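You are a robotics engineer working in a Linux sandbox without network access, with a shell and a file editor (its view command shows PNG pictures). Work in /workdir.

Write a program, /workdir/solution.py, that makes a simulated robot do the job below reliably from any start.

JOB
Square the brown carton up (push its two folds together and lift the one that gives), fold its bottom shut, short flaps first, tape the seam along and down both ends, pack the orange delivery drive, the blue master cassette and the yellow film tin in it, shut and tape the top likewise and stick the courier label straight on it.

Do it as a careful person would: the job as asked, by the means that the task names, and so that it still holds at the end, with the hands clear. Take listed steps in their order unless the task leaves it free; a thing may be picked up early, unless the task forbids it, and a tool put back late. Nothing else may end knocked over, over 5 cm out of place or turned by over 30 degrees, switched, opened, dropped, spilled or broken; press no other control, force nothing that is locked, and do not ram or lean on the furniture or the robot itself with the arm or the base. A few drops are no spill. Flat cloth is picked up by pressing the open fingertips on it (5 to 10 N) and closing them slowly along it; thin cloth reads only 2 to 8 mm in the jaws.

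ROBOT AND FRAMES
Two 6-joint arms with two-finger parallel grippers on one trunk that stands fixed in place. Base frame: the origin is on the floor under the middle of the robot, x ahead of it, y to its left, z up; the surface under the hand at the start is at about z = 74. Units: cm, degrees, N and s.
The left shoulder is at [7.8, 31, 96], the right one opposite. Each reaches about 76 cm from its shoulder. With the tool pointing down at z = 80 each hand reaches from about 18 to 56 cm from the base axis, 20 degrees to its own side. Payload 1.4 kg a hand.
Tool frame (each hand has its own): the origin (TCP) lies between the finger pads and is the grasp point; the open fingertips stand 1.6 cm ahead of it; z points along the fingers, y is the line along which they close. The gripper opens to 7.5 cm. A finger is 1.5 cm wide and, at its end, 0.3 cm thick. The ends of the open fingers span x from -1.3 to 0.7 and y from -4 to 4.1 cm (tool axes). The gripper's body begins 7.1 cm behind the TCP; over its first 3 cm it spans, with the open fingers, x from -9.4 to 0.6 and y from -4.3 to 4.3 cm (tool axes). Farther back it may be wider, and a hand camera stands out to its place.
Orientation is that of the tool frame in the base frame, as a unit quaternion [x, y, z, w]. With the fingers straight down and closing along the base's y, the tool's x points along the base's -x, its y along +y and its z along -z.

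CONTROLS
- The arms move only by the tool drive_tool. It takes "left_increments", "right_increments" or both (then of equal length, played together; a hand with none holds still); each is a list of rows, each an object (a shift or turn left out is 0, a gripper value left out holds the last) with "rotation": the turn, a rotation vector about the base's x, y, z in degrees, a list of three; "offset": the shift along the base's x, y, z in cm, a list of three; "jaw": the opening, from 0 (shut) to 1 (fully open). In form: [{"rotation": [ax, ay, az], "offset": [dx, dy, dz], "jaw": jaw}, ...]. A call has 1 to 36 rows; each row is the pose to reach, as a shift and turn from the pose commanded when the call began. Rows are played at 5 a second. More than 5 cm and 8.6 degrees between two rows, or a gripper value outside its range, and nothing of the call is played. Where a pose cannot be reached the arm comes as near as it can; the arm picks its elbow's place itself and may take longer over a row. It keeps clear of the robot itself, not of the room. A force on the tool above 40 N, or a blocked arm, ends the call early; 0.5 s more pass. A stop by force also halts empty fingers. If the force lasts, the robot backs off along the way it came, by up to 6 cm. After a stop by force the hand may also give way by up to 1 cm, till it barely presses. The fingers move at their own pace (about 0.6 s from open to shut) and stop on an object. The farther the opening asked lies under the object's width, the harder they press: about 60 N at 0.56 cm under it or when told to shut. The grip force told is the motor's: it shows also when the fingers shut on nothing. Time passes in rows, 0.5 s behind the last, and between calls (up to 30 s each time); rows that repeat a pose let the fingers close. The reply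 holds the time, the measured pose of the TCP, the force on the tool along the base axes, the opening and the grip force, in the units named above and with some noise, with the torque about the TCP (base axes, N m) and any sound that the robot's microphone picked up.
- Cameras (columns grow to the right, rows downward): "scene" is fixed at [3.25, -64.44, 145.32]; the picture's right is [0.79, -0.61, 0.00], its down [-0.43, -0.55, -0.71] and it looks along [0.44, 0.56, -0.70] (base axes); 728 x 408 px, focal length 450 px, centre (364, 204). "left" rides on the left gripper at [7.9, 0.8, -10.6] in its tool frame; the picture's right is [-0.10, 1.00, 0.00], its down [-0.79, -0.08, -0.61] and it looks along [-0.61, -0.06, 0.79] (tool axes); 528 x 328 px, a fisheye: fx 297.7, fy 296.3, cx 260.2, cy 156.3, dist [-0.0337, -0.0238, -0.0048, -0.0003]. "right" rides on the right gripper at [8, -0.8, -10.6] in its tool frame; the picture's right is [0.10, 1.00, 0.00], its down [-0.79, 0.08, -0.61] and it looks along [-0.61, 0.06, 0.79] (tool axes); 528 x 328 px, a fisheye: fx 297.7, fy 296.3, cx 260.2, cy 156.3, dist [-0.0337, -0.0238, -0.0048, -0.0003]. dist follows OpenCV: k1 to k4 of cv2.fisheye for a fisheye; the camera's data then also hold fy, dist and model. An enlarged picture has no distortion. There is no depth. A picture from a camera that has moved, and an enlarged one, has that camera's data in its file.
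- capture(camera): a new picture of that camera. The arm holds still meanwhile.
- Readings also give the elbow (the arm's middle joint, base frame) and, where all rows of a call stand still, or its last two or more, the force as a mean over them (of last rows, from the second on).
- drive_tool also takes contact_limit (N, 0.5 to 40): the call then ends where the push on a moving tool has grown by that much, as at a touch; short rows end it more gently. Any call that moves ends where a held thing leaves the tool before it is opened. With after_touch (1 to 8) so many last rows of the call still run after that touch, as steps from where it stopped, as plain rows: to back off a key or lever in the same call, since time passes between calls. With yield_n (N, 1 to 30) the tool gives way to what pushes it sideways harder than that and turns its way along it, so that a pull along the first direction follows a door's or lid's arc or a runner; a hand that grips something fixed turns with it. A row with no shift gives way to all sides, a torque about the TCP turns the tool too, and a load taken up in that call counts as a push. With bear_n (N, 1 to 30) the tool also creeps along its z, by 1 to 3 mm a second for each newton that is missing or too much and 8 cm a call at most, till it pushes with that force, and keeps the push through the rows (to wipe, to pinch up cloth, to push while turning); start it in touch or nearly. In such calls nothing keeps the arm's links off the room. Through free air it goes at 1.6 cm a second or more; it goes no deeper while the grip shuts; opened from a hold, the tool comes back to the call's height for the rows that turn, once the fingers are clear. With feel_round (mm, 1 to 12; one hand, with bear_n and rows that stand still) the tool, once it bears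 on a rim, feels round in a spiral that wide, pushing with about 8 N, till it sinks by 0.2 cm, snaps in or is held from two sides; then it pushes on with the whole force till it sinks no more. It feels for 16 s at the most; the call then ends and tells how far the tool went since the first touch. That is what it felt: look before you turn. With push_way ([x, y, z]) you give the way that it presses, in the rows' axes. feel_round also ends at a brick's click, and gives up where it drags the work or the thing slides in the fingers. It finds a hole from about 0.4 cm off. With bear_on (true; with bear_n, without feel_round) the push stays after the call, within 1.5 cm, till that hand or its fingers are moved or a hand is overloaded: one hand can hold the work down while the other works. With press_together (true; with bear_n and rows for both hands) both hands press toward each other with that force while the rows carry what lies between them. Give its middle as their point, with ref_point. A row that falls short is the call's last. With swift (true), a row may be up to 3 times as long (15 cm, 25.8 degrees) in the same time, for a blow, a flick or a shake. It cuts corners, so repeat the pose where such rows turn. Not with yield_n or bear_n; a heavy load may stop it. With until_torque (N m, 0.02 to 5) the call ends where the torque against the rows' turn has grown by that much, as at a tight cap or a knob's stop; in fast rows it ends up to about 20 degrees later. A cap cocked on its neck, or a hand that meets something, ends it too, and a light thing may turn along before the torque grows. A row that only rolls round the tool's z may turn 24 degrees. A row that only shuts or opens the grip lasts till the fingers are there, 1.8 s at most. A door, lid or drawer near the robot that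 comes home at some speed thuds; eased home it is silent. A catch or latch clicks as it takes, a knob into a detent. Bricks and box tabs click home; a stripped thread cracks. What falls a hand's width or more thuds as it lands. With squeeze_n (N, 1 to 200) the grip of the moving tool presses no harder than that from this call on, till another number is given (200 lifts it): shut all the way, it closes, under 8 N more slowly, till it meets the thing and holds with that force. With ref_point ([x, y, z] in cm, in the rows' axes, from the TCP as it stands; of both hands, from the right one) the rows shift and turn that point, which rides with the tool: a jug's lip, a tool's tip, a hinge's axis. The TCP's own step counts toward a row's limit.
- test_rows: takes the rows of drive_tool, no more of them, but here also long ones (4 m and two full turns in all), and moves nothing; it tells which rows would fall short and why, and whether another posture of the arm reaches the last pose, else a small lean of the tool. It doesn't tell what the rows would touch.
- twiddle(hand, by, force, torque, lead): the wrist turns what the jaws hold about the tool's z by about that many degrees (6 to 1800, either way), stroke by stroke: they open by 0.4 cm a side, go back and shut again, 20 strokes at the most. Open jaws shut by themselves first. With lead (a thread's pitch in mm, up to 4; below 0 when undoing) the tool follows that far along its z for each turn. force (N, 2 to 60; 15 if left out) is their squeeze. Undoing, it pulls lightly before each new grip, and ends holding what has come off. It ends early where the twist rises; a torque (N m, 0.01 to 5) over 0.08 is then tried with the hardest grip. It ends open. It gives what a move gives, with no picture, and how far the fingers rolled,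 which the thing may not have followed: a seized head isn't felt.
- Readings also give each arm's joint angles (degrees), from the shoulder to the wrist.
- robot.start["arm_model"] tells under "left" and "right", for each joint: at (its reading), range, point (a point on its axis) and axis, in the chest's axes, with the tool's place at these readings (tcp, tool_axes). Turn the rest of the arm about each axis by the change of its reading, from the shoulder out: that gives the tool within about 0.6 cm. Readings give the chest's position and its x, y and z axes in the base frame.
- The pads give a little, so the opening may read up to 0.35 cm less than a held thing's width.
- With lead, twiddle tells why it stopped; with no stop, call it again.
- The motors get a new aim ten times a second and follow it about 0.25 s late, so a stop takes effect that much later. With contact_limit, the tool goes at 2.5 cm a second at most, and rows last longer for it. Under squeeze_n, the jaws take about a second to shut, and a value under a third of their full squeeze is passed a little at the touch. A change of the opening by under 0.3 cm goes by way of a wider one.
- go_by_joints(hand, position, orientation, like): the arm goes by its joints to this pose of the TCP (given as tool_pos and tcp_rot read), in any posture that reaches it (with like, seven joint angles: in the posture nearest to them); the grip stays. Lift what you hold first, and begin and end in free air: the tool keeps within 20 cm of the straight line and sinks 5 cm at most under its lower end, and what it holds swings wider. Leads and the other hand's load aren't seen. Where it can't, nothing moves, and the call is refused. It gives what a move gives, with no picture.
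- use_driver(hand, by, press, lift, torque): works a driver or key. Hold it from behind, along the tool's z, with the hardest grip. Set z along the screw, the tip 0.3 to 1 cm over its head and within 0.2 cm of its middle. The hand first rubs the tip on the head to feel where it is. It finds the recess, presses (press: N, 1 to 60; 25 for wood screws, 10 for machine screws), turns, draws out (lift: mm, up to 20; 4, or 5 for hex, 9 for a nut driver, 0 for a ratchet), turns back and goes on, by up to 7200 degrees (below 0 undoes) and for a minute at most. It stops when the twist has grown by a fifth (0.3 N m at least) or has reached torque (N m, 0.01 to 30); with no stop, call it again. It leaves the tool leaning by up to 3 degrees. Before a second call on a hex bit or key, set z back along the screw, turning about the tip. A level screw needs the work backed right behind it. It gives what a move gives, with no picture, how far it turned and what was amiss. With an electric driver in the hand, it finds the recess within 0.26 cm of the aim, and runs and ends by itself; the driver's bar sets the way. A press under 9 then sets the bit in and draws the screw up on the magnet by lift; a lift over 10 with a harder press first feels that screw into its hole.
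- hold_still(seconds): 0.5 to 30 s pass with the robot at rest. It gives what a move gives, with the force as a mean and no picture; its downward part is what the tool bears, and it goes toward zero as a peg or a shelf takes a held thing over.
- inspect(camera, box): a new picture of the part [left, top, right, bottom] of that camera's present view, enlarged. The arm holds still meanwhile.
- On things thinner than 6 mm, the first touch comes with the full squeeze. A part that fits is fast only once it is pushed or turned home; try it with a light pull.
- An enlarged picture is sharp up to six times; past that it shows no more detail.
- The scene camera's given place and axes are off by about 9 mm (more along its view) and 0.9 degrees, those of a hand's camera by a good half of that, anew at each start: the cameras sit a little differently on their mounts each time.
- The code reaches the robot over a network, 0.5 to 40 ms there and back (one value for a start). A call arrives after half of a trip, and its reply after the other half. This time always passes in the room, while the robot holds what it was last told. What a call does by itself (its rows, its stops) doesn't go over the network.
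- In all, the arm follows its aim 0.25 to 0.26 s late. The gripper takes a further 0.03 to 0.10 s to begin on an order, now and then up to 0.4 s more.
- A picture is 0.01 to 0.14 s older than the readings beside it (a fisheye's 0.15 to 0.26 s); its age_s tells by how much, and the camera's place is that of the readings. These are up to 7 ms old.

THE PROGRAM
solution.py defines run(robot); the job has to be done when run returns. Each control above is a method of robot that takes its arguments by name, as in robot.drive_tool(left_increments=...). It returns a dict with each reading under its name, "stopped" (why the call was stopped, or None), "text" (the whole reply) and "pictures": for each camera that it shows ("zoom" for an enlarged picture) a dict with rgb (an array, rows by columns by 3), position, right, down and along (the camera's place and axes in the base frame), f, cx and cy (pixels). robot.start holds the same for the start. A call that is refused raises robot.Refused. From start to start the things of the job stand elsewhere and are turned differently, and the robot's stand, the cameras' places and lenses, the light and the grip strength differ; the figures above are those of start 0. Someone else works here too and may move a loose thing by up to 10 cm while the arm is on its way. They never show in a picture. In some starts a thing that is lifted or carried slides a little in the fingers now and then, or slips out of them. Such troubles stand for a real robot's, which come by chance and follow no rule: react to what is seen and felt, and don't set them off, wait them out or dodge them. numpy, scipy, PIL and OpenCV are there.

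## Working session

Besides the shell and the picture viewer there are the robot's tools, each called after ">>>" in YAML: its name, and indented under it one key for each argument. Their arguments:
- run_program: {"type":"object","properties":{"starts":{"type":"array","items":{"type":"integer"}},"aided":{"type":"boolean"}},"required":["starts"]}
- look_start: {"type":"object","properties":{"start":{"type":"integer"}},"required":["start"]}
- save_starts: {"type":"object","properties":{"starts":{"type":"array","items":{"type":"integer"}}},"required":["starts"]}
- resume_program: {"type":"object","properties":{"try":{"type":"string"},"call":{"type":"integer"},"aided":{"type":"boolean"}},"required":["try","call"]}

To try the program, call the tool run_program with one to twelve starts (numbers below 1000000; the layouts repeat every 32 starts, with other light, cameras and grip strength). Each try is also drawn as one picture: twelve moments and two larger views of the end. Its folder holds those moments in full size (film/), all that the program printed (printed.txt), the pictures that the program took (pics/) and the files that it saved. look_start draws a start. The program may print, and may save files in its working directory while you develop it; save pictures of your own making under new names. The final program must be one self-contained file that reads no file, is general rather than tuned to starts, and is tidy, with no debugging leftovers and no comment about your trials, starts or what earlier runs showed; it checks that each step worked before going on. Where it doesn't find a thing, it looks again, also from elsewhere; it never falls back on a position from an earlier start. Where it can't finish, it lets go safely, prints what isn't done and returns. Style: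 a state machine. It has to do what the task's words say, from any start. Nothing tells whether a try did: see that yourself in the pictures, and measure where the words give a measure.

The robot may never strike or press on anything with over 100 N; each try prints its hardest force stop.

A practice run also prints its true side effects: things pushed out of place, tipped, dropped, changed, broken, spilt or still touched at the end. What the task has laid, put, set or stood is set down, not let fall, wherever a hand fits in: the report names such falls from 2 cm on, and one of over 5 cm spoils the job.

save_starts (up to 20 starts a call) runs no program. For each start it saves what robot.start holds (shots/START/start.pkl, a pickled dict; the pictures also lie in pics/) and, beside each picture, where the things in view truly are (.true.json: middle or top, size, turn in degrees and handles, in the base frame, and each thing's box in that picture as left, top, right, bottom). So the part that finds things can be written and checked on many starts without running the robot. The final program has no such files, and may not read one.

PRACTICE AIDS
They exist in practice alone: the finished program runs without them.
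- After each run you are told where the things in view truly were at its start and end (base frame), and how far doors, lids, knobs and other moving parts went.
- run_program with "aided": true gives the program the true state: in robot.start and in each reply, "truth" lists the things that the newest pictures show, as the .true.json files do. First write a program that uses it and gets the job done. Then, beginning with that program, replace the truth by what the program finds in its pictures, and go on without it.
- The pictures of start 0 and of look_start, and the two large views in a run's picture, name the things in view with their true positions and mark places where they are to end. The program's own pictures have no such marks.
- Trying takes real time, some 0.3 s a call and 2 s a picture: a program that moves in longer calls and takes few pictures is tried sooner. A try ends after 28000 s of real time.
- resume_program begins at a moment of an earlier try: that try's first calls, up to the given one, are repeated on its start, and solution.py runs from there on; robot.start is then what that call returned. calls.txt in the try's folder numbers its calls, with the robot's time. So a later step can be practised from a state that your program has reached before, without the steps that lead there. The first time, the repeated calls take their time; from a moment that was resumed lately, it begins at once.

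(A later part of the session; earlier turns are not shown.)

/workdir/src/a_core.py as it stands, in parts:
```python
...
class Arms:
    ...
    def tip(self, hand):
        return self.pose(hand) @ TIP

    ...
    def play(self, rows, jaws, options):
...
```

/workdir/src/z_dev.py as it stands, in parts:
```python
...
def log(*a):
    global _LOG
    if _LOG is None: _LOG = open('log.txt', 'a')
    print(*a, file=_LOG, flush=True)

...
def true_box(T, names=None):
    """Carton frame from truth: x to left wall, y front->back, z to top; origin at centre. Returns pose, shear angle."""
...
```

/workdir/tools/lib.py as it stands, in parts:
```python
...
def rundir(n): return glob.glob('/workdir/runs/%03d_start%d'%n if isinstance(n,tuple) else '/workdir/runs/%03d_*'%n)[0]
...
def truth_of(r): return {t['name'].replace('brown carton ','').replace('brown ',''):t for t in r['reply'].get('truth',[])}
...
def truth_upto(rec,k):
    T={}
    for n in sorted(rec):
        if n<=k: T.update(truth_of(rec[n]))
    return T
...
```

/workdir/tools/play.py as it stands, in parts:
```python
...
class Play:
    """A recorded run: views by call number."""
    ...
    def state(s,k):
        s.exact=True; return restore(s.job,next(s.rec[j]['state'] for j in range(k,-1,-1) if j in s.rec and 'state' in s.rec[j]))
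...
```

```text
truly, at the start (base frame, cm): brown carton middle [52.1, -6.4, 74.2], turned -93.0 degrees; orange delivery drive middle [38.9, 9.4, 75.0], turned 58.0 degrees; brown carton inside top [47.9, -6.2, 80.8], turned -93.0 degrees; blue master cassette middle [40.5, 21.5, 74.8], turned -37.0 degrees; yellow film tin middle [53.3, 9.1, 75.0], turned 163.0 degrees; courier label middle [62.1, 20.7, 81.5], turned -57.0 degrees; brown carton front bottom flap middle [44.0, -6.0, 74.2], turned to 0.0 degrees (shut 90.0, open 0.0); brown carton left bottom flap middle [44.6, -2.5, 74.8], turned to 0.0 degrees (shut 90.0, open 0.0); brown carton back bottom flap middle [43.3, -19.0, 75.0], turned to 0.0 degrees (shut 90.0, open 0.0); brown carton left wall middle [52.3, -2.9, 74.8], turned to 2.0 degrees (shut 90.0, open 0.0); brown carton back wall middle [51.4, -19.4, 75.0], turned to 178.0 degrees (shut 90.0, open 0.0); brown carton left top flap middle [60.1, -3.3, 74.8], turned to 0.0 degrees (shut 90.0, open 0.0); brown carton front top flap middle [60.3, -6.9, 74.2], turned to 0.0 degrees (shut 90.0, open 0.0); brown carton back top flap middle [59.6, -19.8, 75.0], turned to 0.0 degrees (shut 90.0, open 0.0); label feeder middle [64.8, 22.5, 77.7], turned -57.0 degrees; red tape gun middle [48.1, -37.0, 76.9], turned 1.0 degrees
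truly, at the end (base frame, cm): brown carton middle [41.0, -10.5, 79.0], turned 153.0 degrees; courier label middle [44.2, -4.9, 84.0], turned -118.0 degrees; red tape gun middle [49.1, -37.7, 76.9], turned 0.0 degrees; brown carton front top flap middle [42.5, -7.5, 83.8], turned to 90.3 degrees (shut 90.0, open 0.0); brown carton left top flap middle [49.8, -7.6, 83.4], turned to 90.3 degrees (shut 90.0, open 0.0); brown carton front bottom flap middle [42.5, -7.5, 74.2], turned to 90.0 degrees (shut 90.0, open 0.0); brown carton right top flap middle [37.6, -1.2, 83.3], turned to 92.6 degrees (shut 90.0, open 0.0); yellow t-shirt middle [52.8, 61.3, 77.2], its own corners (two of the hem, then the upper outer ends) [[50.4, 58.6, 74.1], [51.4, 64.4, 74.1], [49.9, 70.4, 74.1], [57.4, 56.6, 74.1]], the middle of its top edge [54.0, 63.0, 79.8], 20% lying open; brown carton left wall middle [52.8, -8.9, 79.0], turned to 87.0 degrees (shut 90.0, open 0.0); brown carton back top flap middle [44.9, -1.2, 83.8], turned to 90.4 degrees (shut 90.0, open 0.0); label feeder middle [64.8, 22.5, 77.7], turned -57.0 degrees; brown carton right wall middle [34.6, 0.2, 79.0], turned to 87.0 degrees (shut 90.0, open 0.0); brown carton back wall middle [46.4, 1.7, 79.0], turned to 93.0 degrees (shut 90.0, open 0.0)
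truly, parts that move: brown carton front bottom flap turns from 90 (shut) to 0 (open) degrees: 0 at the start, -2.7 to 90.9 on the way, 90 at the end; brown carton left bottom flap turns from 90 (shut) to 0 (open) degrees: 0 at the start, 0 to 158.2 on the way, 89.9 at the end; brown carton back bottom flap turns from 90 (shut) to 0 (open) degrees: 0 at the start, -1.9 to 90.9 on the way, 90 at the end; brown carton left wall turns from 90 (shut) to 0 (open) degrees: 2 at the start, 2 to 93 on the way, 87 at the end; brown carton back wall turns from 90 (shut) to 0 (open) degrees: 178 at the start, 87 to 178 on the way, 93 at the end; brown carton left top flap turns from 90 (shut) to 0 (open) degrees: 0 at the start, 0 to 156.9 on the way, 90.3 at the end; brown carton front top flap turns from 90 (shut) to 0 (open) degrees: 0 at the start, -1.3 to 90.5 on the way, 90.3 at the end; brown carton back top flap turns from 90 (shut) to 0 (open) degrees: 0 at the start, -1.4 to 90.5 on the way, 90.4 at the end

start 38: the program ran to its end; ended at 969 s after 697 calls; force stops 0; side effects: none; picture: runs/076_start38/film.png
truly, at the start (base frame, cm): brown carton middle [47.1, -2.8, 74.2], turned -85.0 degrees; orange delivery drive middle [34.3, 20.8, 75.0], turned 9.0 degrees; brown carton inside top [42.9, -3.2, 80.8], turned -85.0 degrees; blue master cassette middle [48.5, 30.5, 74.8], turned 48.0 degrees; yellow film tin middle [45.0, 14.4, 75.0], turned 175.0 degrees; courier label middle [62.4, 26.8, 81.5], turned -116.0 degrees; brown carton front bottom flap middle [39.0, -3.5, 74.2], turned to 0.0 degrees (shut 90.0, open 0.0); brown carton left bottom flap middle [39.1, 0.0, 74.8], turned to 0.0 degrees (shut 90.0, open 0.0);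 brown carton back bottom flap middle [40.2, -16.5, 75.0], turned to 0.0 degrees (shut 90.0, open 0.0); brown carton right bottom flap middle [40.9, -19.9, 74.4], turned to -0.0 degrees (shut 90.0, open 0.0); brown carton left wall middle [46.8, 0.7, 74.8], turned to 2.0 degrees (shut 90.0, open 0.0); brown carton back wall middle [48.3, -15.7, 75.0], turned to 178.0 degrees (shut 90.0, open 0.0); brown carton right wall middle [48.6, -19.3, 74.4], turned to 2.0 degrees (shut 90.0, open 0.0); brown carton left top flap middle [54.5, 1.4, 74.8], turned to 0.0 degrees (shut 90.0, open 0.0); brown carton front top flap middle [55.2, -2.1, 74.2], turned to 0.0 degrees (shut 90.0, open 0.0); brown carton back top flap middle [56.4, -15.0, 75.0], turned to 0.0 degrees (shut 90.0, open 0.0)
truly, at the end (base frame, cm): brown carton middle [41.1, -10.5, 79.0], turned 154.0 degrees; courier label middle [44.1, -4.7, 84.0], turned -118.0 degrees; red tape gun middle [50.6, -32.4, 76.9], turned 6.0 degrees; brown carton front top flap middle [42.6, -7.5, 83.8], turned to 90.3 degrees (shut 90.0, open 0.0); brown carton front bottom flap middle [42.6, -7.5, 74.2], turned to 90.0 degrees (shut 90.0, open 0.0); brown carton right top flap middle [37.6, -1.2, 83.3], turned to 92.5 degrees (shut 90.0, open 0.0); brown carton left wall middle [52.9, -8.8, 79.0], turned to 87.0 degrees (shut 90.0, open 0.0); brown carton back top flap middle [44.9, -1.2, 83.8], turned to 90.3 degrees (shut 90.0, open 0.0); label feeder middle [65.3, 25.4, 77.7], turned -116.0 degrees; brown carton right wall middle [34.6, 0.1, 79.0], turned to 87.0 degrees (shut 90.0, open 0.0); brown carton back wall middle [46.4, 1.8, 79.0], turned to 93.0 degrees (shut 90.0, open 0.0); yellow t-shirt middle [52.8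, 66.3, 77.2], its own corners (two of the hem, then the upper outer ends) [[50.4, 63.6, 74.1], [51.4, 69.4, 74.1], [49.9, 75.4, 74.1], [57.4, 61.6, 74.1]], the middle of its top edge [54.0, 68.0, 79.8], 20% lying open; brown carton right bottom flap middle [37.6, -1.2, 74.5], turned to 89.6 degrees (shut 90.0, open 0.0)
truly, parts that move: brown carton front bottom flap turns from 90 (shut) to 0 (open) degrees: 0 at the start, -3.5 to 90.9 on the way, 90 at the end; brown carton left bottom flap turns from 90 (shut) to 0 (open) degrees: 0 at the start, 0 to 158.5 on the way, 89.9 at the end; brown carton back bottom flap turns from 90 (shut) to 0 (open) degrees: 0 at the start, -1.5 to 90.9 on the way, 90.2 at the end; brown carton right bottom flap turns from 90 (shut) to 0 (open) degrees: -0 at the start, -0 to 157.2 on the way, 89.6 at the end; brown carton left wall turns from 90 (shut) to 0 (open) degrees: 2 at the start, 2 to 93.2 on the way, 87 at the end; brown carton back wall turns from 90 (shut) to 0 (open) degrees: 178 at the start, 86.8 to 178 on the way, 93 at the end; brown carton right wall turns from 90 (shut) to 0 (open) degrees: 2 at the start, 2 to 93.2 on the way, 87 at the end; brown carton left top flap turns from 90 (shut) to 0 (open) degrees: 0 at the start, 0 to 157 on the way, 90 at the end

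start 39: the program ran to its end; ended at 875 s after 648 calls; force stops 0; side effects: none; picture: runs/076_start39/film.png
truly, at the start (base frame, cm): brown carton middle [38.5, -2.8, 74.2], turned -79.0 degrees; orange delivery drive middle [51.6, 28.0, 75.0], turned -88.0 degrees; brown carton inside top [34.4, -3.6, 80.8], turned -79.0 degrees; blue master cassette middle [37.4, 24.3, 74.8], turned -139.0 degrees; yellow film tin middle [60.0, 6.1, 75.0], turned -176.0 degrees; courier label middle [59.3, 22.2, 81.5], turned -86.0 degrees; brown carton back bottom flap middle [32.9, -17.1, 75.0], turned to 0.0 degrees (shut 90.0, open 0.0); brown carton front bottom flap middle [30.5, -4.3, 74.2], turned to 0.0 degrees (shut 90.0, open 0.0); brown carton back wall middle [40.9, -15.5, 75.0], turned to 178.0 degrees (shut 90.0, open 0.0); brown carton right bottom flap middle [34.0, -20.4, 74.4], turned to -0.0 degrees (shut 90.0, open 0.0); brown carton left bottom flap middle [30.2, -0.8, 74.8], turned to 0.0 degrees (shut 90.0, open 0.0); brown carton right wall middle [41.6, -19.0, 74.4], turned to 2.0 degrees (shut 90.0, open 0.0); brown carton left wall middle [37.8, 0.7, 74.8], turned to 2.0 degrees (shut 90.0, open 0.0); brown carton back top flap middle [48.9, -14.0, 75.0], turned to 0.0 degrees (shut 90.0, open 0.0); brown carton front top flap middle [46.5, -1.2, 74.2], turned to 0.0 degrees (shut 90.0, open 0.0); brown carton right top flap middle [49.2, -17.5, 74.4], turned to -0.0 degrees (shut 90.0, open 0.0)
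truly, at the end (base frame, cm): brown carton middle [41.2, -11.1, 79.0], turned 152.0 degrees; courier label middle [59.3, 22.2, 81.5], turned -86.0 degrees; brown carton back top flap middle [45.4, -1.9, 83.8], turned to 90.4 degrees (shut 90.0, open 0.0); brown carton front top flap middle [42.8, -8.1, 83.8], turned to 90.3 degrees (shut 90.0, open 0.0); brown carton back wall middle [46.9, 1.0, 79.0], turned to 93.0 degrees (shut 90.0, open 0.0); brown carton right top flap middle [38.1, -1.6, 83.3], turned to 92.5 degrees (shut 90.0, open 0.0); brown carton left top flap middle [50.0, -8.4, 83.4], turned to 90.4 degrees (shut 90.0, open 0.0); brown carton front bottom flap middle [42.8, -8.1, 74.2], turned to 90.0 degrees (shut 90.0, open 0.0); brown carton right wall middle [35.1, -0.2, 79.0], turned to 87.0 degrees (shut 90.0, open 0.0); brown carton left wall middle [53.0, -9.8, 79.0], turned to 87.0 degrees (shut 90.0, open 0.0); label feeder middle [62.6, 22.4, 77.7], turned -86.0 degrees; red tape gun middle [51.4, -43.0, 76.9], turned 43.0 degrees; carton leaflet middle [77.9, -11.5, 87.3], turned -90.0 degrees
truly, parts that move: brown carton back bottom flap turns from 90 (shut) to 0 (open) degrees: 0 at the start, -1.6 to 90.8 on the way, 90.2 at the end; brown carton front bottom flap turns from 90 (shut) to 0 (open) degrees: 0 at the start, -2.9 to 90.9 on the way, 90 at the end; brown carton back wall turns from 90 (shut) to 0 (open) degrees: 178 at the start, 86.9 to 178 on the way, 93 at the end; brown carton right bottom flap turns from 90 (shut) to 0 (open) degrees: -0 at the start, -0 to 152.5 on the way, 97.5 at the end; brown carton left bottom flap turns from 90 (shut) to 0 (open) degrees: 0 at the start, 0 to 157.5 on the way, 89.9 at the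 end; brown carton right wall turns from 90 (shut) to 0 (open) degrees: 2 at the start, 2 to 93.1 on the way, 87 at the end; brown carton left wall turns from 90 (shut) to 0 (open) degrees: 2 at the start, 2 to 93.1 on the way, 87 at the end; brown carton back top flap turns from 90 (shut) to 0 (open) degrees: 0 at the start, -1.4 to 90.5 on the way, 90.4 at the end

start 40: the program ran to its end; ended at 940 s after 690 calls; force stops 1, the hardest at 40 N; side effects: none; picture: runs/076_start40/film.png
truly, at the start (base frame, cm): brown carton middle [50.8, -12.1, 74.2], turned -113.0 degrees; orange delivery drive middle [47.9, 9.6, 75.0], turned -103.0 degrees; brown carton inside top [46.9, -10.5, 80.8], turned -113.0 degrees; blue master cassette middle [60.4, 19.3, 74.8], turned 157.0 degrees; yellow film tin middle [70.9, -5.2, 75.0], turned -121.0 degrees; courier label middle [76.5, 15.0, 81.5], turned -113.0 degrees; brown carton back bottom flap middle [38.2, -21.0, 75.0], turned to 0.0 degrees (shut 90.0, open 0.0); brown carton front bottom flap middle [43.3, -9.0, 74.2], turned to 0.0 degrees (shut 90.0, open 0.0); brown carton right bottom flap middle [37.2, -24.3, 74.4], turned to -0.0 degrees (shut 90.0, open 0.0); brown carton left bottom flap middle [45.0, -5.9, 74.8], turned to 0.0 degrees (shut 90.0, open 0.0); brown carton back wall middle [45.7, -24.1, 75.0], turned to 178.0 degrees (shut 90.0, open 0.0); brown carton left wall middle [52.1, -8.9, 74.8], turned to 2.0 degrees (shut 90.0, open 0.0); brown carton back top flap middle [53.2, -27.3, 75.0], turned to 0.0 degrees (shut 90.0, open 0.0); brown carton front top flap middle [58.3, -15.3, 74.2], turned to 0.0 degrees (shut 90.0, open 0.0); brown carton left top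 flap middle [59.3, -11.9, 74.8], turned to 0.0 degrees (shut 90.0, open 0.0); yellow t-shirt middle [62.8, 56.3, 77.2], its own corners (two of the hem, then the upper outer ends) [[60.4, 53.6, 74.1], [61.4, 59.4, 74.1], [59.9, 65.4, 74.1], [67.4, 51.6, 74.1]], the middle of its top edge [64.0, 58.0, 79.8], 20% lying open
truly, at the end (base frame, cm): brown carton middle [43.4, -8.5, 79.0], turned 154.0 degrees; courier label middle [45.6, -2.5, 84.0], turned -118.0 degrees; brown carton front top flap middle [44.9, -5.5, 83.8], turned to 90.2 degrees (shut 90.0, open 0.0); red tape gun middle [58.6, -45.7, 76.9], turned 0.0 degrees; brown carton left top flap middle [52.2, -5.5, 83.4], turned to 89.9 degrees (shut 90.0, open 0.0); brown carton right top flap middle [40.0, 0.9, 83.3], turned to 91.9 degrees (shut 90.0, open 0.0); brown carton right wall middle [37.0, 2.2, 79.0], turned to 87.0 degrees (shut 90.0, open 0.0); brown carton back wall middle [48.8, 3.8, 79.0], turned to 93.0 degrees (shut 90.0, open 0.0); brown carton back top flap middle [47.3, 0.8, 83.8], turned to 90.3 degrees (shut 90.0, open 0.0); brown carton left wall middle [55.2, -6.9, 79.0], turned to 87.0 degrees (shut 90.0, open 0.0); yellow t-shirt middle [62.8, 56.3, 77.2], its own corners (two of the hem, then the upper outer ends) [[60.4, 53.6, 74.1], [61.4, 59.4, 74.1], [59.9, 65.4, 74.1], [67.4, 51.6, 74.1]], the middle of its top edge [64.0, 57.9, 79.8], 20% lying open
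truly, parts that move: brown carton back bottom flap turns from 90 (shut) to 0 (open) degrees: 0 at the start, -2.6 to 90.8 on the way, 90 at the end; brown carton front bottom flap turns from 90 (shut) to 0 (open) degrees: 0 at the start, -3 to 90.8 on the way, 90 at the end; brown carton right bottom flap turns from 90 (shut) to 0 (open) degrees: -0 at the start, -0 to 151.4 on the way, 94.4 at the end; brown carton left bottom flap turns from 90 (shut) to 0 (open) degrees: 0 at the start, 0 to 161.8 on the way, 89.7 at the end; brown carton back wall turns from 90 (shut) to 0 (open) degrees: 178 at the start, 86.8 to 178 on the way, 93 at the end; brown carton left wall turns from 90 (shut) to 0 (open) degrees: 2 at the start, 2 to 93.2 on the way, 87 at the end; brown carton back top flap turns from 90 (shut) to 0 (open) degrees: 0 at the start, -1.3 to 90.4 on the way, 90.3 at the end; brown carton front top flap turns from 90 (shut) to 0 (open) degrees: 0 at the start, -1.5 to 90.4 on the way, 90.2 at the end

start 41: the program ran to its end; ended at 791 s after 565 calls; force stops 0; side effects: none; picture: runs/076_start41/film.png
truly, at the start (base frame, cm): brown carton middle [49.2, -4.4, 74.2], turned -92.0 degrees; orange delivery drive middle [35.0, 22.5, 75.0], turned -117.0 degrees; brown carton inside top [45.0, -4.2, 80.8], turned -92.0 degrees; blue master cassette middle [48.9, 22.3, 74.8], turned -39.0 degrees; yellow film tin middle [45.8, 11.6, 75.0], turned -80.0 degrees; courier label middle [61.9, 17.4, 81.5], turned -53.0 degrees; brown carton front bottom flap middle [41.1, -4.1, 74.2], turned to 0.0 degrees (shut 90.0, open 0.0); brown carton left bottom flap middle [41.6, -0.6, 74.8], turned to 0.0 degrees (shut 90.0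, open 0.0); brown carton back bottom flap middle [40.6, -17.1, 75.0], turned to 0.0 degrees (shut 90.0, open 0.0); brown carton right bottom flap middle [40.9, -20.6, 74.4], turned to -0.0 degrees (shut 90.0, open 0.0); brown carton left wall middle [49.3, -0.9, 74.8], turned to 2.0 degrees (shut 90.0, open 0.0); brown carton back wall middle [48.8, -17.4, 75.0], turned to 178.0 degrees (shut 90.0, open 0.0); brown carton right wall middle [48.6, -20.9, 74.4], turned to 2.0 degrees (shut 90.0, open 0.0); brown carton left top flap middle [57.1, -1.2, 74.8], turned to 0.0 degrees (shut 90.0, open 0.0); label feeder middle [64.5, 19.4, 77.7], turned -53.0 degrees; brown carton front top flap middle [57.3, -4.7, 74.2], turned to 0.0 degrees (shut 90.0, open 0.0)
truly, at the end (base frame, cm): brown carton middle [41.1, -10.1, 79.0], turned 154.0 degrees; courier label middle [44.9, -4.7, 84.0], turned -120.0 degrees; red tape gun middle [46.9, -39.0, 76.9], turned 4.0 degrees; brown carton front top flap middle [42.5, -7.2, 83.8], turned to 90.3 degrees (shut 90.0, open 0.0); brown carton left top flap middle [49.8, -7.2, 83.4], turned to 90.2 degrees (shut 90.0, open 0.0); brown carton front bottom flap middle [42.5, -7.2, 74.2], turned to 90.0 degrees (shut 90.0, open 0.0); yellow t-shirt middle [52.8, 61.3, 77.2], its own corners (two of the hem, then the upper outer ends) [[50.4, 58.6, 74.1], [51.4, 64.4, 74.1], [49.9, 70.4, 74.1], [57.4, 56.6, 74.1]], the middle of its top edge [54.0, 63.0, 79.8], 20% lying open; brown carton right top flap middle [37.6, -0.8, 83.3], turned to 92.4 degrees (shut 90.0, open 0.0); brown carton left wall middle [52.9, -8.5, 79.0], turned to 87.0 degrees (shut 90.0, open 0.0); brown carton back top flap middle [44.9, -0.8, 83.8], turned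 to 90.3 degrees (shut 90.0, open 0.0); brown carton right wall middle [34.6, 0.5, 79.0], turned to 87.0 degrees (shut 90.0, open 0.0); label feeder middle [64.5, 19.4, 77.7], turned -53.0 degrees; brown carton back wall middle [46.4, 2.1, 79.0], turned to 93.0 degrees (shut 90.0, open 0.0)
truly, parts that move: brown carton front bottom flap turns from 90 (shut) to 0 (open) degrees: 0 at the start, -2.4 to 90.8 on the way, 90 at the end; brown carton left bottom flap turns from 90 (shut) to 0 (open) degrees: 0 at the start, 0 to 158.7 on the way, 89.8 at the end; brown carton back bottom flap turns from 90 (shut) to 0 (open) degrees: 0 at the start, -0.8 to 90.9 on the way, 90 at the end; brown carton right bottom flap turns from 90 (shut) to 0 (open) degrees: -0 at the start, -0 to 157.9 on the way, 89.9 at the end; brown carton left wall turns from 90 (shut) to 0 (open) degrees: 2 at the start, 2 to 90.8 on the way, 87 at the end; brown carton back wall turns from 90 (shut) to 0 (open) degrees: 178 at the start, 89.2 to 178 on the way, 93 at the end; brown carton right wall turns from 90 (shut) to 0 (open) degrees: 2 at the start, 2 to 90.8 on the way, 87 at the end; brown carton left top flap turns from 90 (shut) to 0 (open) degrees: 0 at the start, 0 to 157.1 on the way, 90.2 at the end

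start 42: the program ran to its end; ended at 452 s after 364 calls; force stops 1, the hardest at 40 N; side effects: none; picture: runs/076_start42/film.png
truly, at the start (base frame, cm): brown carton middle [42.6, -16.1, 74.2], turned -70.0 degrees; orange delivery drive middle [39.6, 14.1, 75.0], turned -82.0 degrees; brown carton inside top [38.6, -17.5, 80.8], turned -70.0 degrees; blue master cassette middle [52.8, 25.6, 74.8], turned -83.0 degrees; yellow film tin middle [35.1, 1.7, 75.0], turned 42.0 degrees; courier label middle [56.1, 7.6, 81.5], turned -92.0 degrees; brown carton left bottom flap middle [34.1, -15.4, 74.8], turned to 0.0 degrees (shut 90.0, open 0.0); brown carton front bottom flap middle [34.9, -18.8, 74.2], turned to 0.0 degrees (shut 90.0, open 0.0); brown carton left wall middle [41.4, -12.8, 74.8], turned to 2.0 degrees (shut 90.0, open 0.0); brown carton left top flap middle [48.7, -10.2, 74.8], turned to 0.0 degrees (shut 90.0, open 0.0); brown carton back bottom flap middle [39.3, -31.0, 75.0], turned to 0.0 degrees (shut 90.0, open 0.0); brown carton front top flap middle [50.2, -13.3, 74.2], turned to 0.0 degrees (shut 90.0, open 0.0); brown carton back wall middle [46.9, -28.3, 75.0], turned to 178.0 degrees (shut 90.0, open 0.0); label feeder middle [59.4, 7.5, 77.7], turned -92.0 degrees; brown carton right bottom flap middle [40.8, -34.2, 74.4], turned to -0.0 degrees (shut 90.0, open 0.0); brown carton back top flap middle [54.6, -25.6, 75.0], turned to 0.0 degrees (shut 90.0, open 0.0)
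truly, at the end (base frame, cm): brown carton middle [40.6, 2.5, 74.2], turned -77.0 degrees; orange delivery drive middle [41.5, 46.3, 75.0], turned -63.0 degrees; brown carton inside top [36.5, 1.5, 80.8], turned -77.0 degrees; blue master cassette middle [51.2, 35.3, 74.8], turned -71.0 degrees; yellow film tin middle [34.0, 46.2, 75.0], turned 115.0 degrees; courier label middle [56.1, 7.6, 81.5], turned -92.0 degrees; brown carton right wall middle [43.9, -11.9, 78.8], turned to 44.8 degrees (shut 90.0, open 0.0); brown carton left wall middle [39.3, 7.9, 79.1], turned to 44.8 degrees (shut 90.0, open 0.0); brown carton right bottom flap middle [36.4, -13.6, 78.8], turned to 0.9 degrees (shut 90.0, open 0.0); brown carton left bottom flap middle [31.8, 6.1, 79.1], turned to -0.0 degrees (shut 90.0, open 0.0); brown carton right top flap middle [51.5, -10.1, 78.8], turned to -0.0 degrees (shut 90.0, open 0.0); brown carton back wall middle [42.7, -6.5, 83.7], turned to 135.2 degrees (shut 90.0, open 0.0); brown carton left top flap middle [46.9, 9.6, 79.1], turned to 0.2 degrees (shut 90.0, open 0.0); brown carton back bottom flap middle [34.7, -8.3, 83.7], turned to -0.2 degrees (shut 90.0, open 0.0); brown carton back top flap middle [50.6, -4.6, 83.7], turned to -0.0 degrees (shut 90.0, open 0.0); brown carton front bottom flap middle [32.7, 0.6, 74.2], turned to 1.2 degrees (shut 90.0, open 0.0)
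truly, parts that move: brown carton left bottom flap turns from 90 (shut) to 0 (open) degrees: 0 at the start, 0 to 2.7 on the way, -0 at the end; brown carton front bottom flap turns from 90 (shut) to 0 (open) degrees: 0 at the start, 0 to 1.2 on the way, 1.2 at the end; brown carton left wall turns from 90 (shut) to 0 (open) degrees: 2 at the start, 2 to 79.6 on the way, 44.8 at the end; brown carton left top flap turns from 90 (shut) to 0 (open) degrees: 0 at the start, 0 to 0.4 on the way, 0.2 at the end; brown carton back bottom flap turns from 90 (shut) to 0 (open) degrees: 0 at the start, -0.2 to 0 on the way, -0.2 at the end; brown carton front top flap turns from 90 (shut) to 0 (open) degrees: 0 at the start, 0 to 1.3 on the way, 1.3 at the end; brown carton back wall turns from 90 (shut) to 0 (open) degrees: 178 at the start, 100.4 to 178 on the way, 135.2 at the end; brown carton right bottom flap turns from 90 (shut) to 0 (open) degrees: -0 at the start, -0 to 3.5 on the way, 0.9 at the end

start 43: the program ran to its end; ended at 796 s after 563 calls; force stops 0; side effects: none; picture: runs/076_start43/film.png
truly, at the start (base frame, cm): brown carton middle [41.5, -15.3, 74.2], turned -105.0 degrees; orange delivery drive middle [35.2, 14.0, 75.0], turned -151.0 degrees; brown carton inside top [37.5, -14.3, 80.8], turned -105.0 degrees; blue master cassette middle [47.7, 6.1, 74.8], turned -114.0 degrees; yellow film tin middle [41.0, 24.3, 75.0], turned -63.0 degrees; courier label middle [62.8, 13.0, 81.5], turned -50.0 degrees; brown carton left bottom flap middle [34.9, -10.0, 74.8], turned to 0.0 degrees (shut 90.0, open 0.0); brown carton front bottom flap middle [33.7, -13.3, 74.2], turned to 0.0 degrees (shut 90.0, open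 0.0); brown carton back bottom flap middle [30.4, -25.8, 75.0], turned to 0.0 degrees (shut 90.0, open 0.0); brown carton left wall middle [42.4, -11.9, 74.8], turned to 2.0 degrees (shut 90.0, open 0.0); brown carton back wall middle [38.3, -27.9, 75.0], turned to 178.0 degrees (shut 90.0, open 0.0); brown carton right bottom flap middle [29.9, -29.3, 74.4], turned to -0.0 degrees (shut 90.0, open 0.0); brown carton right wall middle [37.4, -31.3, 74.4], turned to 2.0 degrees (shut 90.0, open 0.0); brown carton left top flap middle [49.9, -13.9, 74.8], turned to 0.0 degrees (shut 90.0, open 0.0); brown carton front top flap middle [49.4, -17.4, 74.2], turned to 0.0 degrees (shut 90.0, open 0.0); brown carton back top flap middle [46.1, -29.9, 75.0], turned to 0.0 degrees (shut 90.0, open 0.0)
truly, at the end (base frame, cm): brown carton middle [41.3, -9.8, 79.0], turned 154.0 degrees; courier label middle [44.7, -3.7, 84.0], turned -116.0 degrees; red tape gun middle [50.0, -42.8, 76.9], turned 8.0 degrees; brown carton front top flap middle [42.8, -6.8, 83.8], turned to 90.3 degrees (shut 90.0, open 0.0); yellow t-shirt middle [52.7, 56.3, 76.9], its own corners (two of the hem, then the upper outer ends) [[50.3, 53.7, 74.1], [51.4, 59.5, 74.1], [49.9, 65.5, 74.1], [57.3, 51.6, 74.1]], the middle of its top edge [53.7, 57.9, 79.3], 20% lying open; brown carton left top flap middle [50.1, -6.8, 83.4], turned to 90.5 degrees (shut 90.0, open 0.0); brown carton front bottom flap middle [42.8, -6.8, 74.2], turned to 90.0 degrees (shut 90.0, open 0.0); brown carton left wall middle [53.1, -8.1, 79.0], turned to 87.0 degrees (shut 90.0, open 0.0); brown carton right top flap middle [37.9, -0.5, 83.2], turned to 93.2 degrees (shut 90.0, open 0.0); brown carton right wall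 middle [34.8, 0.9, 79.0], turned to 87.0 degrees (shut 90.0, open 0.0); brown carton back top flap middle [45.2, -0.5, 83.8], turned to 90.4 degrees (shut 90.0, open 0.0); brown carton back wall middle [46.6, 2.5, 79.0], turned to 93.0 degrees (shut 90.0, open 0.0); label feeder middle [65.3, 15.1, 77.7], turned -50.0 degrees
truly, parts that move: brown carton left bottom flap turns from 90 (shut) to 0 (open) degrees: 0 at the start, 0 to 158.7 on the way, 89.9 at the end; brown carton front bottom flap turns from 90 (shut) to 0 (open) degrees: 0 at the start, -2.3 to 90.9 on the way, 90 at the end; brown carton back bottom flap turns from 90 (shut) to 0 (open) degrees: 0 at the start, -1.9 to 90.9 on the way, 90 at the end; brown carton left wall turns from 90 (shut) to 0 (open) degrees: 2 at the start, 2 to 93 on the way, 87 at the end; brown carton back wall turns from 90 (shut) to 0 (open) degrees: 178 at the start, 87 to 178 on the way, 93 at the end; brown carton right bottom flap turns from 90 (shut) to 0 (open) degrees: -0 at the start, -0 to 158.5 on the way, 91.3 at the end; brown carton right wall turns from 90 (shut) to 0 (open) degrees: 2 at the start, 2 to 93 on the way, 87 at the end; brown carton left top flap turns from 90 (shut) to 0 (open) degrees: 0 at the start, 0 to 157.4 on the way, 90.5 at the end

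start 66: the program ran to its end; ended at 935 s after 673 calls; force stops 0; side effects: none; picture: runs/076_start66/film.png
truly, at the start (base frame, cm): brown carton middle [39.4, -21.0, 74.2], turned -83.0 degrees; orange delivery drive middle [31.7, -2.7, 75.0], turned -84.0 degrees; brown carton inside top [35.2, -21.5, 80.8], turned -83.0 degrees; blue master cassette middle [40.3, -2.5, 74.8], turned -101.0 degrees; yellow film tin middle [49.2, -4.3, 75.0], turned 149.0 degrees; courier label middle [57.5, 8.2, 81.5], turned -79.0 degrees; brown carton front bottom flap middle [31.3, -22.0, 74.2], turned to 0.0 degrees (shut 90.0, open 0.0); brown carton left bottom flap middle [31.3, -18.4, 74.8], turned to 0.0 degrees (shut 90.0, open 0.0); brown carton back bottom flap middle [32.8, -34.9, 75.0], turned to 0.0 degrees (shut 90.0, open 0.0); brown carton left wall middle [39.0, -17.5, 74.8], turned to 2.0 degrees (shut 90.0, open 0.0); brown carton back wall middle [40.9, -33.9, 75.0], turned to 178.0 degrees (shut 90.0, open 0.0); brown carton left top flap middle [46.7, -16.6, 74.8], turned to 0.0 degrees (shut 90.0, open 0.0); brown carton front top flap middle [47.5, -20.1, 74.2], turned to 0.0 degrees (shut 90.0, open 0.0); brown carton back top flap middle [49.0, -33.0, 75.0], turned to 0.0 degrees (shut 90.0, open 0.0); label feeder middle [60.8, 8.8, 77.7], turned -79.0 degrees; red tape gun middle [42.5, -56.6, 76.9], turned 2.0 degrees
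truly, at the end (base frame, cm): brown carton middle [46.5, 0.0, 79.0], turned -26.0 degrees; courier label middle [44.4, -6.5, 84.0], turned -120.0 degrees; yellow t-shirt middle [47.6, 46.4, 76.8], its own corners (two of the hem, then the upper outer ends) [[45.3, 43.8, 74.2], [46.4, 49.5, 74.1], [45.1, 55.5, 74.1], [52.2, 41.5, 74.1]], the middle of its top edge [48.6, 48.2, 79.3], 20% lying open; brown carton back wall middle [41.2, -12.3, 79.0], turned to 93.0 degrees (shut 90.0, open 0.0); brown carton back top flap middle [42.7, -9.3, 83.8], turned to 90.2 degrees (shut 90.0, open 0.0); red tape gun middle [42.5, -57.6, 76.9], turned 3.0 degrees; brown carton left top flap middle [37.7, -3.0, 83.4], turned to 90.5 degrees (shut 90.0, open 0.0); brown carton back bottom flap middle [42.7, -9.3, 74.2], turned to 90.0 degrees (shut 90.0, open 0.0); brown carton right wall middle [53.0, -10.6, 79.0], turned to 87.0 degrees (shut 90.0, open 0.0); brown carton front top flap middle [45.0, -3.0, 83.8], turned to 90.4 degrees (shut 90.0, open 0.0); brown carton left wall middle [34.7, -1.7, 79.0], turned to 87.0 degrees (shut 90.0, open 0.0); carton leaflet middle [71.7, -25.0, 87.3], turned -88.0 degrees; label feeder middle [60.8, 8.8, 77.7], turned -79.0 degrees
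truly, parts that move: brown carton front bottom flap turns from 90 (shut) to 0 (open) degrees: 0 at the start, -1.7 to 90.8 on the way, 90.2 at the end; brown carton left bottom flap turns from 90 (shut) to 0 (open) degrees: 0 at the start, 0 to 158.5 on the way, 95.9 at the end; brown carton back bottom flap turns from 90 (shut) to 0 (open) degrees: 0 at the start, -1.2 to 90.9 on the way, 90 at the end; brown carton left wall turns from 90 (shut) to 0 (open) degrees: 2 at the start, 2 to 92.8 on the way, 87 at the end; brown carton back wall turns from 90 (shut) to 0 (open) degrees: 178 at the start, 87.2 to 178 on the way, 93 at the end; brown carton left top flap turns from 90 (shut) to 0 (open) degrees: 0 at the start, 0 to 158.8 on the way, 90.5 at the end; brown carton front top flap turns from 90 (shut) to 0 (open) degrees: 0 at the start, -1.4 to 90.4 on the way, 90.4 at the end; brown carton back top flap turns from 90 (shut) to 0 (open) degrees: 0 at the start, -1.5 to 90.5 on the way, 90.2 at the end

start 67: the program ran to its end; ended at 877 s after 642 calls; force stops 1, the hardest at 40 N; side effects: none; picture: runs/076_start67/film.png
truly, at the start (base frame, cm): brown carton middle [37.7, -13.8, 74.2], turned -84.0 degrees; orange delivery drive middle [43.4, 7.9, 75.0], turned -42.0 degrees; brown carton inside top [33.5, -14.2, 80.8], turned -84.0 degrees; blue master cassette middle [49.4, 21.2, 74.8], turned -108.0 degrees; yellow film tin middle [61.1, -10.7, 75.0], turned -32.0 degrees; courier label middle [58.8, 19.6, 81.5], turned -76.0 degrees; brown carton left wall middle [37.3, -10.3, 74.8], turned to 2.0 degrees (shut 90.0, open 0.0); brown carton front bottom flap middle [29.6, -14.7, 74.2], turned to 0.0 degrees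 (shut 90.0, open 0.0); brown carton left bottom flap middle [29.6, -11.1, 74.8], turned to 0.0 degrees (shut 90.0, open 0.0); brown carton back wall middle [39.1, -26.7, 75.0], turned to 178.0 degrees (shut 90.0, open 0.0); brown carton back bottom flap middle [31.1, -27.6, 75.0], turned to 0.0 degrees (shut 90.0, open 0.0); brown carton left top flap middle [45.0, -9.4, 74.8], turned to 0.0 degrees (shut 90.0, open 0.0); brown carton front top flap middle [45.8, -12.8, 74.2], turned to 0.0 degrees (shut 90.0, open 0.0); brown carton back top flap middle [47.2, -25.8, 75.0], turned to 0.0 degrees (shut 90.0, open 0.0); red tape gun middle [48.6, -42.8, 76.9], turned 12.0 degrees; yellow t-shirt middle [52.8, 56.3, 77.2], its own corners (two of the hem, then the upper outer ends) [[50.4, 53.6, 74.1], [51.4, 59.4, 74.1], [49.9, 65.4, 74.1], [57.4, 51.6, 74.1]], the middle of its top edge [54.0, 58.0, 79.8], 20% lying open
truly, at the end (base frame, cm): brown carton middle [45.4, 1.9, 79.0], turned -25.0 degrees; courier label middle [43.2, -4.0, 84.0], turned -119.0 degrees; red tape gun middle [49.0, -43.5, 76.9], turned 13.0 degrees; brown carton back wall middle [40.3, -10.4, 79.0], turned to 93.0 degrees (shut 90.0, open 0.0); brown carton back top flap middle [41.7, -7.4, 83.8], turned to 90.1 degrees (shut 90.0, open 0.0); yellow t-shirt middle [52.8, 56.2, 77.1], its own corners (two of the hem, then the upper outer ends) [[50.4, 53.6, 74.1], [51.4, 59.4, 74.1], [49.9, 65.4, 74.1], [57.4, 51.6, 74.1]], the middle of its top edge [54.0, 57.8, 79.7], 20% lying open; brown carton back bottom flap middle [41.7, -7.4, 74.2], turned to 90.0 degrees (shut 90.0, open 0.0); brown carton left top flap middle [36.7, -1.2, 83.4], turned to 90.0 degrees (shut 90.0, open 0.0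); brown carton right wall middle [52.1, -8.6, 79.0], turned to 87.0 degrees (shut 90.0, open 0.0); label feeder middle [62.0, 20.4, 77.7], turned -76.0 degrees; brown carton front top flap middle [44.0, -1.1, 83.8], turned to 90.3 degrees (shut 90.0, open 0.0); brown carton left wall middle [33.7, 0.1, 79.0], turned to 87.0 degrees (shut 90.0, open 0.0)
truly, parts that move: brown carton left wall turns from 90 (shut) to 0 (open) degrees: 2 at the start, 2 to 93 on the way, 87 at the end; brown carton front bottom flap turns from 90 (shut) to 0 (open) degrees: 0 at the start, -2.8 to 90.8 on the way, 90 at the end; brown carton left bottom flap turns from 90 (shut) to 0 (open) degrees: 0 at the start, 0 to 157.9 on the way, 91.9 at the end; brown carton back wall turns from 90 (shut) to 0 (open) degrees: 178 at the start, 87 to 178 on the way, 93 at the end; brown carton back bottom flap turns from 90 (shut) to 0 (open) degrees: 0 at the start, -1.8 to 90.8 on the way, 90 at the end; brown carton left top flap turns from 90 (shut) to 0 (open) degrees: 0 at the start, 0 to 160.9 on the way, 90 at the end; brown carton front top flap turns from 90 (shut) to 0 (open) degrees: 0 at the start, -1.8 to 90.4 on the way, 90.3 at the end; brown carton back top flap turns from 90 (shut) to 0 (open) degrees: 0 at the start, -1.4 to 90.5 on the way, 90.1 at the end
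```

```bash
cd /workdir && for d in runs/076_*; do echo "-- ${d#runs/076_}"; grep -E '^!|stopped|reach|label [0-9-]' $d/log.txt | cut -c1-170; done
```

```text
-- start32
!! #149 widen: the carton did not open
  #354 stopped: stopped in row 3 (left hand): the held thing left the tool; the commanded pose is now the measured one
!! #354 pack: stopped in row 3 (left hand): the held thing left the tool; the commanded pose is now the measured one
  #355 stopped: stopped in row 1 (left hand): the held thing left the tool; the commanded pose is now the measured one
!! #355 recover: stopped in row 1 (left hand): the held thing left the tool; the commanded pose is now the measured one
  #614 label 0.56 skew 3.5
  #629 label 0.89 skew 1.4
  #629 label 0.78 skew 0.7
  #629 label 0.00 skew 0.0
-- start33
  #530 label 0.52 skew 6.3
  #545 label 0.90 skew -1.4
  #545 label 0.82 skew -0.7
  #545 label 0.64 skew 0.7
-- start36
!! #144 square_up: the carton did not open
!! #211 widen: the carton did not open
  #546 stopped: stopped in row 1 (right hand): the held thing left the tool; the commanded pose is now the measured one
!! #546 tape: stopped in row 1 (right hand): the held thing left the tool; the commanded pose is now the measured one
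  #683 label 0.55 skew 8.4
  #698 label 0.89 skew -4.2
  #698 label 0.81 skew -4.2
  #698 label 0.46 skew -4.9
-- start37
  #559 label 0.54 skew 7.0
  #574 label 0.89 skew -1.4
  #574 label 0.78 skew -2.1
  #574 label 0.46 skew -6.3
-- start38
!! #131 widen: the carton did not open
!! #277 tape: the tape did not take on the near end
!! #298 long_flaps: a flap did not fold
  #664 label 0.54 skew 5.6
  #679 label 0.90 skew -1.4
  #679 label 0.79 skew -1.4
  #679 label 0.61 skew -3.5
-- start39
!! #142 square_up: the carton did not open
  #329 right hand out of reach, approached as far as the arm can: row 1 (row 1: the arm can't take that pose from this posture; short by 0.0 cm and 3.0 degrees)
!! #329 lay_gun_down: a pose was out of reach
  #585 right hand out of reach, approached as far as the arm can: row 3 (row 3: the arm would meet the robot's body; short by 0.3 cm and 1.0 degrees)
!! #585 tape: a pose was out of reach
!! #630 long_flaps: a flap did not fold
!! #647 long_flaps: a flap did not fold
!! #648 Not done: long_flaps and the steps after it.
-- start40
!! #174 square_up: the carton did not open
  #642 label 0.52 skew 2.1
  #650 stopped: stopped in row 12 (right hand): the force on the tool passed its limit at 40 N (the readings are from after the stop); the commanded pose is now the measu
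!! #650 stick_label: stopped in row 12 (right hand): the force on the tool passed its limit at 40 N (the readings are from after the stop); the commanded pose is now the 
  #672 label 0.90 skew -1.4
  #672 label 0.82 skew -2.1
  #672 label 0.14 skew -21.0
-- start41
  #532 label 0.53 skew 9.1
  #547 label 0.89 skew -3.5
  #547 label 0.76 skew -3.5
  #547 label 0.81 skew -4.2
-- start42
!! #143 square_up: the carton did not open
!! #260 stand_up: the carton was not found
  #264 left hand out of reach, approached as far as the arm can: row 1 (row 1: the arm is stretched; short by 1.1 cm and 1.0 degrees)
!! #264 recover: a pose was out of reach
  #303 left hand out of reach, approached as far as the arm can: row 1 (row 1: the arm would meet the robot's body; short by 0.8 cm and 0.0 degrees)
!! #303 stand_up: a pose was out of reach
  #338 left hand out of reach, approached as far as the arm can: row 7 (row 7: the arm would meet the robot's body; short by 0.5 cm and 2.0 degrees)
!! #338 stand_up: a pose was out of reach
  #363 stopped: stopped in row 8 (left hand): the force on the tool passed its limit at 40 N (the readings are from after the stop); the commanded pose is now the measure
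!! #363 widen: stopped in row 8 (left hand): the force on the tool passed its limit at 40 N (the readings are from after the stop); the commanded pose is now the measured
!! #364 Not done: widen and the steps after it.
-- start43
  #530 label 0.51 skew 4.9
  #545 label 0.89 skew 0.7
  #545 label 0.76 skew 0.0
  #545 label 0.60 skew 1.4
-- start66
!! #154 square_up: the carton did not open
!! #214 widen: the carton did not open
  #640 label 0.52 skew 9.8
  #655 label 0.89 skew -4.2
  #655 label 0.78 skew -4.2
  #655 label 0.29 skew 1.4
-- start67
  #173 stopped: stopped in row 13 (left hand): the force on the tool passed its limit at 40 N (the readings are from after the stop); the commanded pose is now the measur
!! #173 widen: stopped in row 13 (left hand): the force on the tool passed its limit at 40 N (the readings are from after the stop); the commanded pose is now the measure
  #609 label 0.50 skew 9.1
  #624 label 0.90 skew -3.5
  #624 label 0.80 skew -3.5
  #624 label 0.44 skew 4.2
```

```bash
cd /workdir; python3 - <<'E'
exec(open('/workdir/tools/play.py').read())
import re
for st in (32,33,36,37,38,39,40,41,42,43,66,67):
    P=Play(76,st); txt=open(rundir((76,st))+'/log.txt').read()
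    k0=int(re.findall(r'#(\d+) t\d+ == lay_out',txt)[0]); P.state(k0); out=[]; F=None
    for k in range(k0+1,k0+16):
        r=P.rec[k]
        if r['name']!='drive_tool': break
        if not('left_increments' in r['args'] and 'right_increments' in r['args']): continue
        P.A.reading=r['reply']; B,th=true_box(truth_upto(P.rec,k),set(truth_of(r)))
        l,rt=P.A.tip('left'),P.A.tip('right')
        out.append('%.1f/%.1f/%.1f r%.0f t%.0f'%(np.linalg.norm(l-rt),l[2]-74,rt[2]-74,-math.degrees(math.asin(B.R[2,0])),th))
    print(st,' | '.join(out[1:]))
E
```

```text
32 33.4/0.0/0.8 r-0 t2 | 33.3/0.1/0.7 r-0 t2 | 33.3/0.2/1.7 r1 t2 | 33.4/0.1/7.2 r11 t2 | 33.2/0.2/7.5 r11 t2 | 33.0/0.2/7.6 r11 t3 | 31.4/0.2/8.4 r-0 t38 | 30.5/0.2/9.7 r-0 t46 | 33.9/3.0/11.5 r-0 t20
33 32.3/0.1/0.4 r-0 t2 | 32.3/0.1/0.4 r-0 t2 | 32.2/0.1/1.0 r1 t2 | 32.3/0.1/6.6 r10 t2 | 32.1/0.1/6.9 r11 t2 | 31.9/0.1/6.8 r9 t7 | 30.6/0.1/7.6 r-0 t35 | 29.7/0.2/8.8 r-0 t43 | 32.9/2.7/10.8 r-0 t19
36 33.1/0.1/0.8 r-0 t2 | 33.1/0.3/0.8 r-0 t2 | 33.0/0.3/1.3 r1 t2 | 31.2/0.3/7.5 r-0 t2 | 29.0/0.3/8.1 r-0 t2 | 33.2/3.0/11.4 r-0 t2
37 32.6/-0.2/0.5 r-0 t2 | 32.5/-0.0/0.6 r-0 t2 | 32.5/0.0/1.6 r1 t2 | 32.6/-0.1/7.5 r12 t2 | 32.4/-0.0/7.7 r12 t2 | 32.2/0.1/7.7 r11 t4 | 30.5/0.1/8.1 r-0 t38 | 33.4/2.6/11.7 r-0 t20
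38 32.8/0.1/0.7 r-0 t2 | 32.8/0.2/0.7 r-0 t2 | 32.7/0.3/1.6 r1 t2 | 32.8/0.2/7.3 r11 t2 | 32.6/0.2/7.6 r11 t2 | 32.3/0.3/7.8 r11 t4 | 30.6/0.3/8.6 r-0 t39 | 33.3/3.1/11.9 r0 t20
39 32.2/-0.2/0.7 r-0 t2 | 32.2/-0.1/0.7 r-0 t2 | 31.3/-0.0/1.7 r-0 t2 | 30.2/0.0/7.7 r-0 t2 | 28.4/0.1/8.3 r-0 t2 | 32.9/2.8/11.7 r-0 t2
40 33.0/-0.2/0.7 r-0 t2 | 33.1/-0.0/0.7 r-0 t2 | 33.0/-0.0/1.3 r1 t2 | 30.9/0.0/7.5 r-0 t2 | 28.7/0.1/8.0 r-0 t2 | 33.6/2.7/11.8 r-0 t2
41 33.4/0.1/0.7 r-0 t2 | 33.4/0.4/0.7 r-0 t2 | 33.3/0.4/1.3 r1 t2 | 33.3/0.4/7.2 r11 t2 | 33.1/0.4/7.3 r11 t2 | 32.9/0.4/7.5 r11 t4 | 31.3/0.4/8.3 r-0 t38 | 30.3/0.5/9.7 r-0 t47 | 33.8/3.1/11.4 r0 t20
42 33.4/-0.2/0.9 r-0 t2 | 33.3/-0.1/0.9 r-0 t2 | 32.6/-0.0/2.0 r-0 t2 | 31.4/0.0/7.7 r-0 t2 | 29.4/0.2/8.3 r-0 t2 | 34.1/2.7/12.3 r-0 t2
43 33.0/0.3/0.3 r-0 t2 | 33.1/0.2/0.3 r-1 t2 | 33.0/0.3/1.1 r1 t2 | 32.9/0.3/6.7 r11 t2 | 32.8/0.3/6.9 r11 t2 | 32.5/0.3/7.0 r11 t3 | 30.8/0.4/7.8 r-0 t37 | 33.7/3.0/11.2 r-0 t19
66 33.4/-0.1/0.3 r-0 t2 | 33.4/0.1/0.3 r-0 t2 | 33.3/0.1/1.0 r1 t2 | 30.8/0.1/7.2 r-0 t2 | 28.7/0.4/7.6 r-0 t2 | 33.5/2.7/11.6 r-0 t2
67 34.0/-0.3/0.9 r-0 t2 | 34.0/-0.2/1.0 r-0 t2 | 33.9/-0.1/1.6 r1 t2 | 34.0/-0.1/7.4 r11 t2 | 33.9/-0.2/7.5 r11 t2 | 33.7/-0.1/7.6 r11 t3 | 32.3/-0.1/8.1 r-0 t36 | 31.5/-0.2/9.5 r-0 t44 | 34.4/2.5/11.7 r-0 t20
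```

```bash
cd /workdir && for d in runs/076_*; do echo "${d#runs/076_start}" $(grep -E -A1 '^!.*widen' $d/log.txt | grep -o 'box.*' | sed 's/^/FAIL /'; grep -E '== (square_up|widen|stand_up)' $d/log.txt | sed -E 's/^(#[0-9]+).*== (\w\w\w).*box/\1 \2/; s/r-?0 p-?(90|180) //; s/top.*//' ); done | cut -c1-330
```

```text
32 FAIL box 42.5,-7.4,78.2 y-0 r-0 p90 th36 #138 squ 42.6,-10.8,76.5 y-2 th20 #180 wid 42.4,-5.2,78.8 y-0 th43 #193 sta 39.9,-1.0,85.4 y6 th86 bot 54/34/-1/0
33 #126 squ 42.2,-10.8,76.5 y1 th19 #137 wid 42.1,-7.7,78.5 y1 th40 #150 sta 40.0,-2.6,85.4 y6 th85 bot 52/38/-1/-1
36 FAIL box 44.6,-7.7,78.2 y3 r-0 p90 th36 #200 squ 44.7,-11.1,76.6 y2 th20 #242 wid 44.4,-5.5,78.7 y3 th42 #255 sta 42.1,-0.3,85.4 y10 th81 bot 37/29/-3/-1
37 #160 squ 44.8,-8.7,76.6 y-1 th20 #171 wid 44.6,-5.8,78.6 y-0 th40 #184 sta 42.4,0.2,85.4 y6 th84 bot 47/36/-1/-1
38 FAIL box 45.0,-7.5,78.3 y2 r-0 p90 th37 #120 squ 45.1,-10.9,76.5 y2 th20 #161 wid 44.9,-5.2,78.7 y2 th42 #174 sta 42.8,-1.2,85.4 y8 th83 bot 42/31/-2/-1
39 #197 squ 44.8,-9.5,76.6 y-0 th20 #208 wid 44.4,-6.4,78.4 y1 th39 #221 sta 42.6,0.4,85.4 y5 th83 bot 44/35/-2/-1
40 #230 squ 46.7,-9.3,76.6 y2 th20 #241 wid 46.6,-6.3,78.7 y1 th41 #254 sta 44.1,-0.5,85.4 y6 th84 bot 43/35/-2/-1
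41 #133 squ 45.3,-9.1,76.5 y1 th20 #144 wid 45.3,-6.1,78.6 y1 th40 #157 sta 42.7,0.5,85.4 y6 th86 bot 54/34/-1/0
42 FAIL box 41.6,-2.0,78.9 y13 r0 p90 th45 bot 0/0/1/0 top 0/0/1?/0 #194 squ 39.9,-15.8,77.5 y1 th29 #205 wid 39.8,-13.5,78.6 y2 th40 #300 wid 42.0,-3.8,79.0 y13 th45 bot 0/0/1/0 #337 wid 41.6,-2.1,78.9 y13 th45 bot 0/0/1/0
43 #134 squ 46.0,-10.9,76.5 y-1 th19 #145 wid 45.9,-7.4,78.5 y-0 th38 #158 sta 42.8,-2.0,85.4 y6 th85 bot 49/38/-1/-1
66 FAIL box 42.8,-13.4,78.0 y0 r0 p90 th34 #203 squ 43.1,-16.6,76.6 y0 th20 #245 wid 42.6,-11.1,78.6 y-0 th40 #258 sta 40.5,-8.0,85.4 y6 th86 bot 58/41/0/-1
67 FAIL box 44.3,-10.5,76.2 y2 r1 p90 th16 #170 squ 44.4,-11.8,76.6 y2 th20 #211 wid 43.9,-6.7,78.6 y2 th40 #224 sta 41.9,-2.6,85.4 y6 th84 bot 47/32/-1/-1
```

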